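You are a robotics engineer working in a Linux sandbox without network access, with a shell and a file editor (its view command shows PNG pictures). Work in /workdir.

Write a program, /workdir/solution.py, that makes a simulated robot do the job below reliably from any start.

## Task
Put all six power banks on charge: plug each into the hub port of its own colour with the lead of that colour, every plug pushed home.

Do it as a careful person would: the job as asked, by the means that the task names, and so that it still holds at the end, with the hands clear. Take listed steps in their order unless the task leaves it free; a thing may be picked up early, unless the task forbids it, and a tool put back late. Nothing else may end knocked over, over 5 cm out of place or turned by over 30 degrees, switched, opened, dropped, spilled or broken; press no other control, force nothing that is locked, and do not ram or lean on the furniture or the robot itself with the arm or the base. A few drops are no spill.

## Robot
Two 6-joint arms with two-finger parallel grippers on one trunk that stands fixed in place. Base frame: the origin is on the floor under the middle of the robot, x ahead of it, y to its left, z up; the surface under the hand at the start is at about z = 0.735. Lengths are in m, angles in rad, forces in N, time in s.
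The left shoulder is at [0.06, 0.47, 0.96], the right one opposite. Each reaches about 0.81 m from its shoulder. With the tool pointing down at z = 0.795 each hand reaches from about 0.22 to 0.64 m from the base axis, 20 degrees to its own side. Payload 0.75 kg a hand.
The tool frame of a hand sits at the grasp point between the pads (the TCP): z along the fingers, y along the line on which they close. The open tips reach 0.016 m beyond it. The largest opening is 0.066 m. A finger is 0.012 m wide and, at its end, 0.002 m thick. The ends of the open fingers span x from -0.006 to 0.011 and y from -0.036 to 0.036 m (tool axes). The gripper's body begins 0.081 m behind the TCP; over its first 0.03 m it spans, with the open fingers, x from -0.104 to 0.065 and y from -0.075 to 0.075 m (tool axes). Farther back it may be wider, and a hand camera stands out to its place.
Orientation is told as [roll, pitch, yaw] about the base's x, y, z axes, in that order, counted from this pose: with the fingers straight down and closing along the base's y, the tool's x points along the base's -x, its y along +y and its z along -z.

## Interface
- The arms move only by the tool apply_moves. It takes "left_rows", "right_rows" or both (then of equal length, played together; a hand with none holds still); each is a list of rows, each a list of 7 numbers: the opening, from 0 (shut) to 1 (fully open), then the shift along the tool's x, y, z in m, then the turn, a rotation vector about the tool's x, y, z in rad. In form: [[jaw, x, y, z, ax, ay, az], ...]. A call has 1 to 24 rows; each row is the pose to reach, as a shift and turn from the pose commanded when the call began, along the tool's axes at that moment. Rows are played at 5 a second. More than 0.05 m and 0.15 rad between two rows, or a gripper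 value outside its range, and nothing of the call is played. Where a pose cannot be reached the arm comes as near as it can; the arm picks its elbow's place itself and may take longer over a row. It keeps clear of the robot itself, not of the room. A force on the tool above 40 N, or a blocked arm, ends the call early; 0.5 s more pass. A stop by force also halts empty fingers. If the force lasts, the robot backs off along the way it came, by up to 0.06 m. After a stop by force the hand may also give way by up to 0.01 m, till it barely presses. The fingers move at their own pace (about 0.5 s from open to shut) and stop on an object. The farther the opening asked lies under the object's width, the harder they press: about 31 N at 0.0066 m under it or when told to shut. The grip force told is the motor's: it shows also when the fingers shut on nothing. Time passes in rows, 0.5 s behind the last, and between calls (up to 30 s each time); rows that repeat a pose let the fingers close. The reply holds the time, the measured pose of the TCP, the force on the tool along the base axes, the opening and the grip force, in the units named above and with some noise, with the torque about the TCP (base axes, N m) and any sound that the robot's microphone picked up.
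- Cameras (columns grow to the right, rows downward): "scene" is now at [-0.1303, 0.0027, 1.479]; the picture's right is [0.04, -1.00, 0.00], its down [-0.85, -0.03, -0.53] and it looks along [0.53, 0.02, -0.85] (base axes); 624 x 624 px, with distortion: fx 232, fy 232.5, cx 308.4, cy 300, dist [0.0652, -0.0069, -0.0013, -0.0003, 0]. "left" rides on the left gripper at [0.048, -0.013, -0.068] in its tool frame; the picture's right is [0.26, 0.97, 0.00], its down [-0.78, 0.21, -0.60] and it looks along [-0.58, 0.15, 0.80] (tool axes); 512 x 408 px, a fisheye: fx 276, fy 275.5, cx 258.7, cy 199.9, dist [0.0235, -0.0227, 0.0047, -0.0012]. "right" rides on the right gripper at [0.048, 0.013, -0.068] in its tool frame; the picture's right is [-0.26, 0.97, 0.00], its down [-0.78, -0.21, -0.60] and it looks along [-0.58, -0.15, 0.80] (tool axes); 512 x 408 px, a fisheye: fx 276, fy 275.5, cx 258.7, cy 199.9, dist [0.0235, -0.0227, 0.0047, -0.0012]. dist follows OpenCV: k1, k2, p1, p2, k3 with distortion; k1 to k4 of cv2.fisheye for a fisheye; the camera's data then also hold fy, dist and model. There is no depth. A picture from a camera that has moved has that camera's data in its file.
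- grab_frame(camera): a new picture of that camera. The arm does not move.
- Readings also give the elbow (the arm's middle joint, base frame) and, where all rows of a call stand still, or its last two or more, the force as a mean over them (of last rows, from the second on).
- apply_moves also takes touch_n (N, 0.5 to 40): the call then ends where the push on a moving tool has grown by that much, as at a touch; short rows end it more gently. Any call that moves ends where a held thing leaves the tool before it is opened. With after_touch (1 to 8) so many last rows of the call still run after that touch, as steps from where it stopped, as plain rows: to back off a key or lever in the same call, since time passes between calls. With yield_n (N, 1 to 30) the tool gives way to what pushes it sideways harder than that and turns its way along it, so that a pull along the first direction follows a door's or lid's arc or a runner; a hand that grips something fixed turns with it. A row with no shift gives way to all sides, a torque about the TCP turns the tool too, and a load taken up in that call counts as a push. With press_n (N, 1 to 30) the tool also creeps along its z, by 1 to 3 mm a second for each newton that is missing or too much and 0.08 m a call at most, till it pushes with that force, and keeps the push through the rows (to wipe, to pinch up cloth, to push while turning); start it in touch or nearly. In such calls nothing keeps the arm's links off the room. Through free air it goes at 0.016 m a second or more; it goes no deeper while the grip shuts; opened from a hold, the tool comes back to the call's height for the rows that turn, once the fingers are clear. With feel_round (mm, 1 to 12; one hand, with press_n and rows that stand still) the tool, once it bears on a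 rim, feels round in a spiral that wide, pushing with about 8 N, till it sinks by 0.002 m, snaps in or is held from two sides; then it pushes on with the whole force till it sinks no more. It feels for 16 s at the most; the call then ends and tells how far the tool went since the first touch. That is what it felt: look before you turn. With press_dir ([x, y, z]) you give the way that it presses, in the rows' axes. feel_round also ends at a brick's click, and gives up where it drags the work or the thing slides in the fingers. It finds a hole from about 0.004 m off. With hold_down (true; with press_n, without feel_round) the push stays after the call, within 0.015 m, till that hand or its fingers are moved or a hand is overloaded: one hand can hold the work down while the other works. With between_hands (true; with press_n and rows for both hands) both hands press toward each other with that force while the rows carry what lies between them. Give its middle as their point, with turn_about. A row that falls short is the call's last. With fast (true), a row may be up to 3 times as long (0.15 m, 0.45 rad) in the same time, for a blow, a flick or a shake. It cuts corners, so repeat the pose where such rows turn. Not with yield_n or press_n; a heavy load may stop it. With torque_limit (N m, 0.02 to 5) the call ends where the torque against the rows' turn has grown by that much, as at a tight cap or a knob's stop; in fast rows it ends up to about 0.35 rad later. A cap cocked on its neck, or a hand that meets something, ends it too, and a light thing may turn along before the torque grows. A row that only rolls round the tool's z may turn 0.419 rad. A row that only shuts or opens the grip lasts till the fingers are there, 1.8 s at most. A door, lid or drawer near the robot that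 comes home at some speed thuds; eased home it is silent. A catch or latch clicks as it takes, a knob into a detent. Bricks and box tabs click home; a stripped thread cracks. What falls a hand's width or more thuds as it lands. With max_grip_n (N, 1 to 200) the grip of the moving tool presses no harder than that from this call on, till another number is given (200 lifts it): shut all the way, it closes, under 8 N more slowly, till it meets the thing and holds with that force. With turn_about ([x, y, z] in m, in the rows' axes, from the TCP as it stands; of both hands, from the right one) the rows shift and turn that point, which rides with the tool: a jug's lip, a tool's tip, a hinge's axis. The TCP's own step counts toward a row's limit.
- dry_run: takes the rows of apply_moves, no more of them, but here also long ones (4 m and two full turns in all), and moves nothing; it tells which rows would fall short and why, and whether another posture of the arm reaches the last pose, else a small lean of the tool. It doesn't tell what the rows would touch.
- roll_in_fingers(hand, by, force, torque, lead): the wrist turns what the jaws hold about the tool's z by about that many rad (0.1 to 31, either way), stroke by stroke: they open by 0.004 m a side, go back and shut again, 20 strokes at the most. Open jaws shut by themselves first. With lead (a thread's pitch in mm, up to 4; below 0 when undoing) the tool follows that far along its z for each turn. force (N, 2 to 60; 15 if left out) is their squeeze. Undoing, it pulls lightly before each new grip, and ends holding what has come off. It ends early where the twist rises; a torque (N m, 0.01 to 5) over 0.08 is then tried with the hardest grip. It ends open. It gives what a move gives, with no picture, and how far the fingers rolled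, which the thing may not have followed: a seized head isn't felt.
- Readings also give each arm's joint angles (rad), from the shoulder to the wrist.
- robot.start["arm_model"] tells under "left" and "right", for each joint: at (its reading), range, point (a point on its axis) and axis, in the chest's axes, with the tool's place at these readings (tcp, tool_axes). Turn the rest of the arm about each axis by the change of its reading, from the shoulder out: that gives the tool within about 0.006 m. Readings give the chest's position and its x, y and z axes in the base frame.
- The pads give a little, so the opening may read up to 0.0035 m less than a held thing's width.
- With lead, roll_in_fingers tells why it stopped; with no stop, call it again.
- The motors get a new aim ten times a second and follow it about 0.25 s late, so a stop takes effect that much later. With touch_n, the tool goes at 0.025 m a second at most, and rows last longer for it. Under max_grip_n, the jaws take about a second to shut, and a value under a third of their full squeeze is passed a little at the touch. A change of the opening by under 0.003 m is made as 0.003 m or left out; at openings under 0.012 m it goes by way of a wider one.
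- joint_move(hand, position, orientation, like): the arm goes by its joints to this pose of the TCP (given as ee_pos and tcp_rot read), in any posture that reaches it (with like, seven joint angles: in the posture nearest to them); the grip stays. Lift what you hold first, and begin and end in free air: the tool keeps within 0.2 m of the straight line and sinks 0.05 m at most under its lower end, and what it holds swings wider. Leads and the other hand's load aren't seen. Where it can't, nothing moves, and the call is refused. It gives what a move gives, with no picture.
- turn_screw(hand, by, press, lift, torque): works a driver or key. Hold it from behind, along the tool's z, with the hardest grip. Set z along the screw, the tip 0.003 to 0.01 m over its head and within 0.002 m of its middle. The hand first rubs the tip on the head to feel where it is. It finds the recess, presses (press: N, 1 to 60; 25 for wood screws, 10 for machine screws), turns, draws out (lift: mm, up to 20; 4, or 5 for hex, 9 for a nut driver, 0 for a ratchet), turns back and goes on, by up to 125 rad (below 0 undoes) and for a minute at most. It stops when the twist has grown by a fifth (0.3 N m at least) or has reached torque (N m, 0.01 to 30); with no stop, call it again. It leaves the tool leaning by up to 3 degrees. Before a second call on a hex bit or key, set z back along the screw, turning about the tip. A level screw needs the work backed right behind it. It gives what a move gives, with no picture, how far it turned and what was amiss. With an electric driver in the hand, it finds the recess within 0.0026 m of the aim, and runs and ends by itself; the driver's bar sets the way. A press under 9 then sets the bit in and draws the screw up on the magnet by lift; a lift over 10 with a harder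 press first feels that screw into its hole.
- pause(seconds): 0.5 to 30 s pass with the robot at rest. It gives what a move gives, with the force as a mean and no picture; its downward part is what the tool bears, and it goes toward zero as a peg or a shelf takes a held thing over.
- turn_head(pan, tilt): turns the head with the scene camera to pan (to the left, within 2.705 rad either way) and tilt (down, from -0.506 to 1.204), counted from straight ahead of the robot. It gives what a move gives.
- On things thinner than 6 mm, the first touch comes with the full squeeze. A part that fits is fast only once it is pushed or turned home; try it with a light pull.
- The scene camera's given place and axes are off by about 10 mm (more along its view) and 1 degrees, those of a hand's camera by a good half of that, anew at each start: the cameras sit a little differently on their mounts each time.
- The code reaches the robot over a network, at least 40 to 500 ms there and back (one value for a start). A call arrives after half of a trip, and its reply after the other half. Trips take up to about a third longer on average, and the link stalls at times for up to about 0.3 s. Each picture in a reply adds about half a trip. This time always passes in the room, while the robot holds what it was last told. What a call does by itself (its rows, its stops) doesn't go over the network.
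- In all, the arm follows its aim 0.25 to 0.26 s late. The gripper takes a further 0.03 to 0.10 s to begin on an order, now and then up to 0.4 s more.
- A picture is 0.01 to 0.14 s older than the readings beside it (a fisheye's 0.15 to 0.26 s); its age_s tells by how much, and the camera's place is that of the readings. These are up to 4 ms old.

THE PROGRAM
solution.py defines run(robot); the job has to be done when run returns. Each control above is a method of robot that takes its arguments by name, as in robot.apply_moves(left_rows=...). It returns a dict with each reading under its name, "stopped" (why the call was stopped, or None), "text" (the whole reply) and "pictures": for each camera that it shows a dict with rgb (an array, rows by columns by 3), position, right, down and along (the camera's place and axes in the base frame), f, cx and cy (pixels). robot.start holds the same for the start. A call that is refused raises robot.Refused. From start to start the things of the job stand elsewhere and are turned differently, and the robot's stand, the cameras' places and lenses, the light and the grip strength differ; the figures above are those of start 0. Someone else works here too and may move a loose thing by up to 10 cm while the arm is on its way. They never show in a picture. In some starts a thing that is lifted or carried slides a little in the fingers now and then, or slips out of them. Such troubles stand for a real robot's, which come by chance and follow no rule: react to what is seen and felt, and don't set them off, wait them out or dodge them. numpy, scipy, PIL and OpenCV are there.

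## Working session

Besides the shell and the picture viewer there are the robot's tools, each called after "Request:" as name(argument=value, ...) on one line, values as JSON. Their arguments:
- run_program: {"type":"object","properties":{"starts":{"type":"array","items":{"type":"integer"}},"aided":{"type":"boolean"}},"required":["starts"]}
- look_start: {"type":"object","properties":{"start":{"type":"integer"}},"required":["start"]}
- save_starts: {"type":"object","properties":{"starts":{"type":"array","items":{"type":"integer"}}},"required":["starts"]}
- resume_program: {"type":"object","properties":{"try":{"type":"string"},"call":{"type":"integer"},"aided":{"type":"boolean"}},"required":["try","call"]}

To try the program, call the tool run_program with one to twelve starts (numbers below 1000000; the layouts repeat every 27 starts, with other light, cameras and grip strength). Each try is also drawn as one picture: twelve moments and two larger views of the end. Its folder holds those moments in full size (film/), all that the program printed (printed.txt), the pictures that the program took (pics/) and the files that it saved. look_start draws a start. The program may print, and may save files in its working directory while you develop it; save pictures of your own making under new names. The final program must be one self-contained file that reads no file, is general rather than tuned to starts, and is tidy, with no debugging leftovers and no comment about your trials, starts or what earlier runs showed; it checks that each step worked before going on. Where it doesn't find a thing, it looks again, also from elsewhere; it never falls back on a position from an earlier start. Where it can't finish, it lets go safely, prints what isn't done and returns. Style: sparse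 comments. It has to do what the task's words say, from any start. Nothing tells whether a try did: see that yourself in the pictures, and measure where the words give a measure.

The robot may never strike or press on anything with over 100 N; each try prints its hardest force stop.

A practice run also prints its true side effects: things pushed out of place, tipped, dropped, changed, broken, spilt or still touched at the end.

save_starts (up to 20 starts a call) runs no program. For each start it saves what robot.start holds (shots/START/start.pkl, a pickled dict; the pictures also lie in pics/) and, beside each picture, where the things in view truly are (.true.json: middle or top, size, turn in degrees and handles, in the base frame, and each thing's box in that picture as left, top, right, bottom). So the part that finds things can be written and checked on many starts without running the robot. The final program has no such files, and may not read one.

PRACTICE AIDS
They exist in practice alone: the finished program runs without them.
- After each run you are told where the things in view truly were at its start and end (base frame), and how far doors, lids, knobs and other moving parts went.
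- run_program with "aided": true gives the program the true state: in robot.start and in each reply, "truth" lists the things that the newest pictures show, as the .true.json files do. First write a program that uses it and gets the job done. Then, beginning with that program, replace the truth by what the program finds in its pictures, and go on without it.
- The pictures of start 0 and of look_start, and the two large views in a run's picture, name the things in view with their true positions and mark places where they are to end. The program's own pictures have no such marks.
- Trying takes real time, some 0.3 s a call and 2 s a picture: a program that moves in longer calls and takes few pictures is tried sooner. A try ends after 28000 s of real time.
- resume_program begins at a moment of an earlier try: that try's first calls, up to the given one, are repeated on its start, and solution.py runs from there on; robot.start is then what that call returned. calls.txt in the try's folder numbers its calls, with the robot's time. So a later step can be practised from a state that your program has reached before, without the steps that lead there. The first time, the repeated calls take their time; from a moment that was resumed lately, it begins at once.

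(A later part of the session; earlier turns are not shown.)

View /workdir/tmp/a.png

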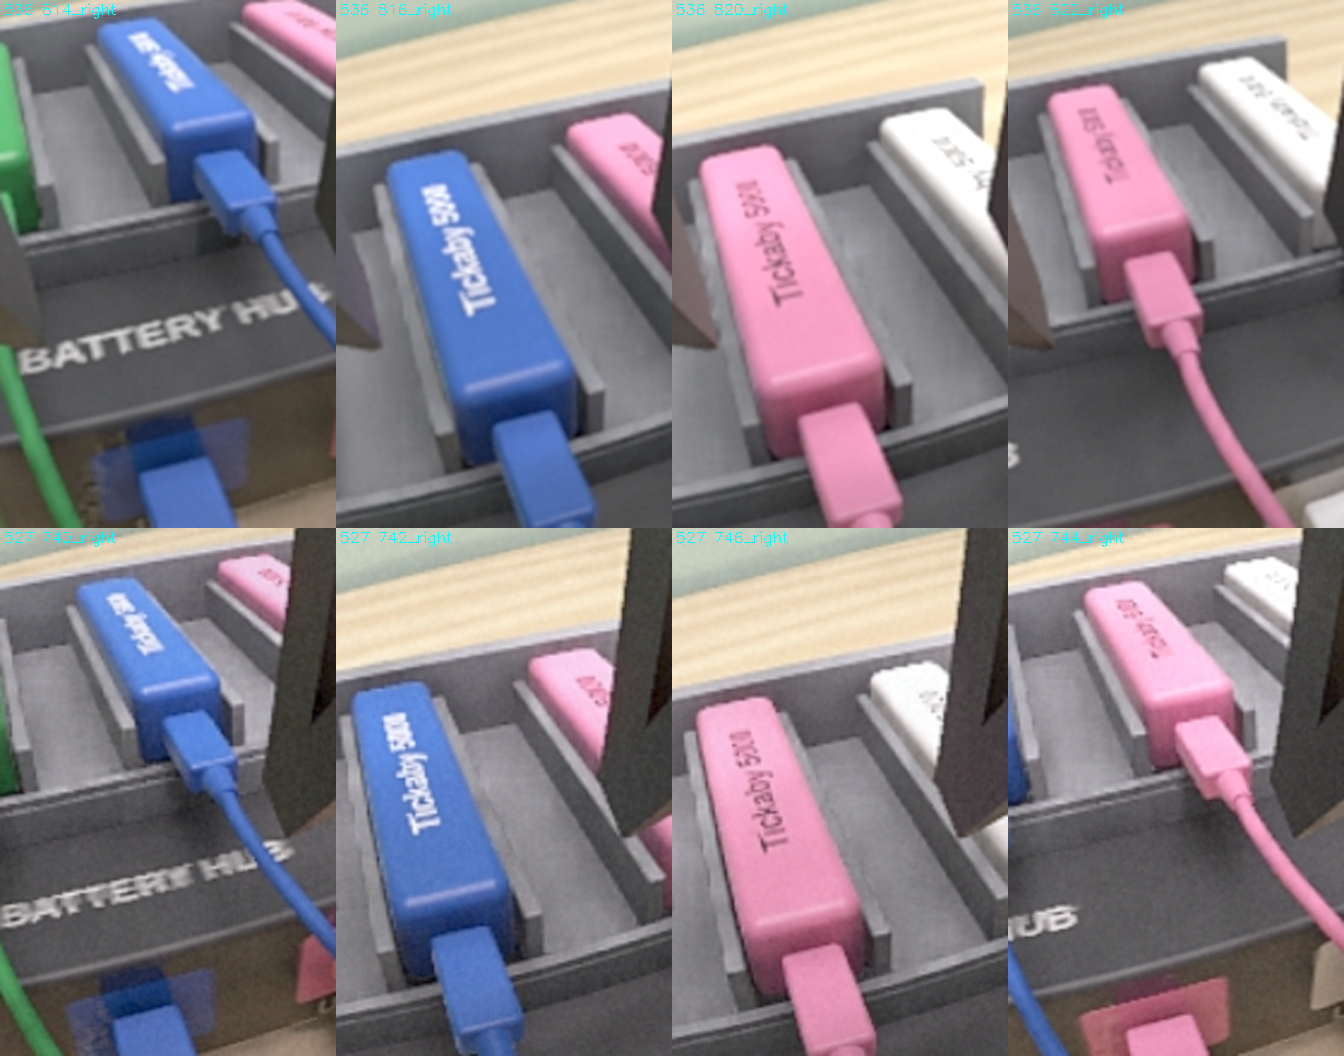

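```bash
cd /workdir; cmp solution.py runs/062_start536/solution.py && echo "same as tested"; wc -l solution.py; grep -nE "#D|pickle|open\(|truth|imwrite|shot\(|SHOTS|CALLS|LIMIT" solution.py; grep -nE "^\s*#|  # " solution.py | grep -v -- "-----"; grep -n "print(" solution.py; for s in 525 526 527 528 529 530 531 532 533 534 535 536; do echo "$s: $(tr '\n' '|' < runs/062_start$s/printed.txt)"; done
```

```text
same as tested
2250 solution.py
160:            # In bright light, clipping shifts the hues of yellow, blue and pink, and white loses its colour cast.
397:# Its frame: on the table under the middle of the hub's front, x into the hub, y to the left.
495:# A plug's frame: in the middle of the face that the blade stands on, x along the blade, z out of a broad side.
528:    # Drop points that lie in front of another part of the plug, or behind it.
784:        # By how much each joint trails its command when it last went down (row 0) or up (row 1).
1203:    # A lead that is left short of its berth has to lie where the right hand can take it on.
1234:    # The lift slants away from the robot's platform, whose edge could catch the hanging plugs.
1337:SURE = 3  # a plug that hasn't snapped in counts as home only after hard pushes with at least so many grips
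1420:            # A hanging cord is laid out to one side; lowered straight down it would kink.
1552:                # A plug that stays lost is also tried where it shows only faintly.
1757:        # A leaning hand keeps the cord by its lower finger; the upper one would pass over it.
1992:        # A plug that snaps only as the push eases off may not be all the way in.
2010:                # Fingertips that reach the plug's face meet the hub before the plug is home; that takes a new grip.
1614:    def footprint(self, colour):
1624:        return np.vstack([np.full((1, 3), 9.0)] + [self.footprint(other) for other in range(6) if other != colour])
1631:        points = self.footprint(colour)
1636:        gaps = {other: box_gap(put(inv(self.station), self.footprint(other)) * (1, 1, 0), *lane(colour)) for other in self.movable()}
1777:            spot = self.footprint(colour).mean(0)[:2] + shift
2021:            print(trouble)
2205:            print(f"{trouble}; trying again")
2250:    print("Not plugged in: " + ", ".join(missing) if missing else "All six power banks are on charge.")
525: All six power banks are on charge.|
526: All six power banks are on charge.|
527: something is in the way of the right hand; trying again|All six power banks are on charge.|
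528: could not line up the wide white plug; trying again|All six power banks are on charge.|
529: the left hand was stopped; trying again|All six power banks are on charge.|
530: the right hand was stopped; trying again|missed the blue cord; trying again|All six power banks are on charge.|
531: All six power banks are on charge.|
532: missed the red cord; trying again|missed the yellow cord; trying again|missed the yellow cord; trying again|All six power banks are on charge.|
533: All six power banks are on charge.|
534: All six power banks are on charge.|
535: All six power banks are on charge.|
536: All six power banks are on charge.|
```

View /workdir/runs/062_start529/film.png

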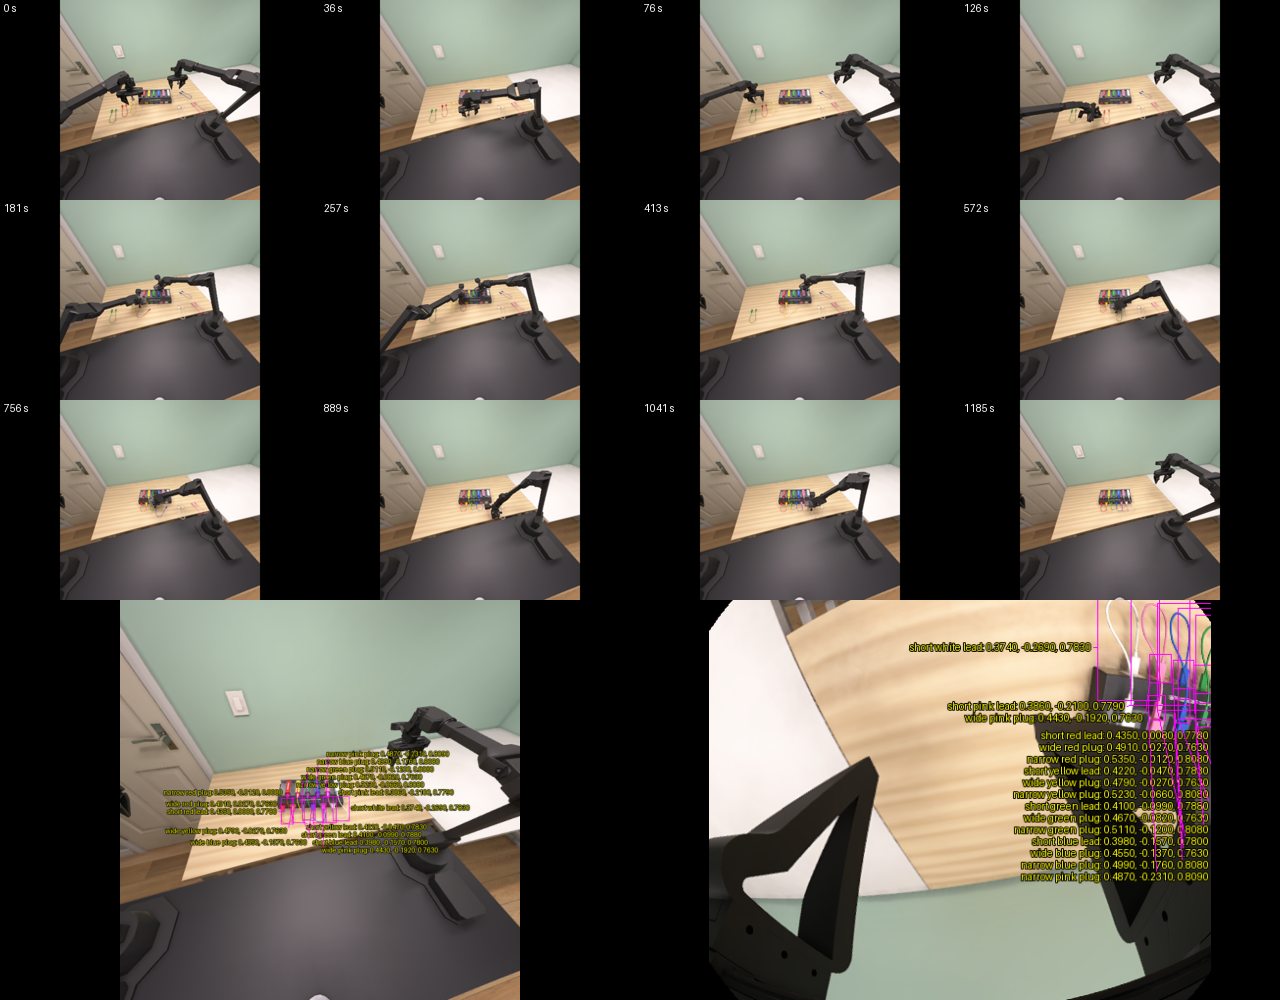

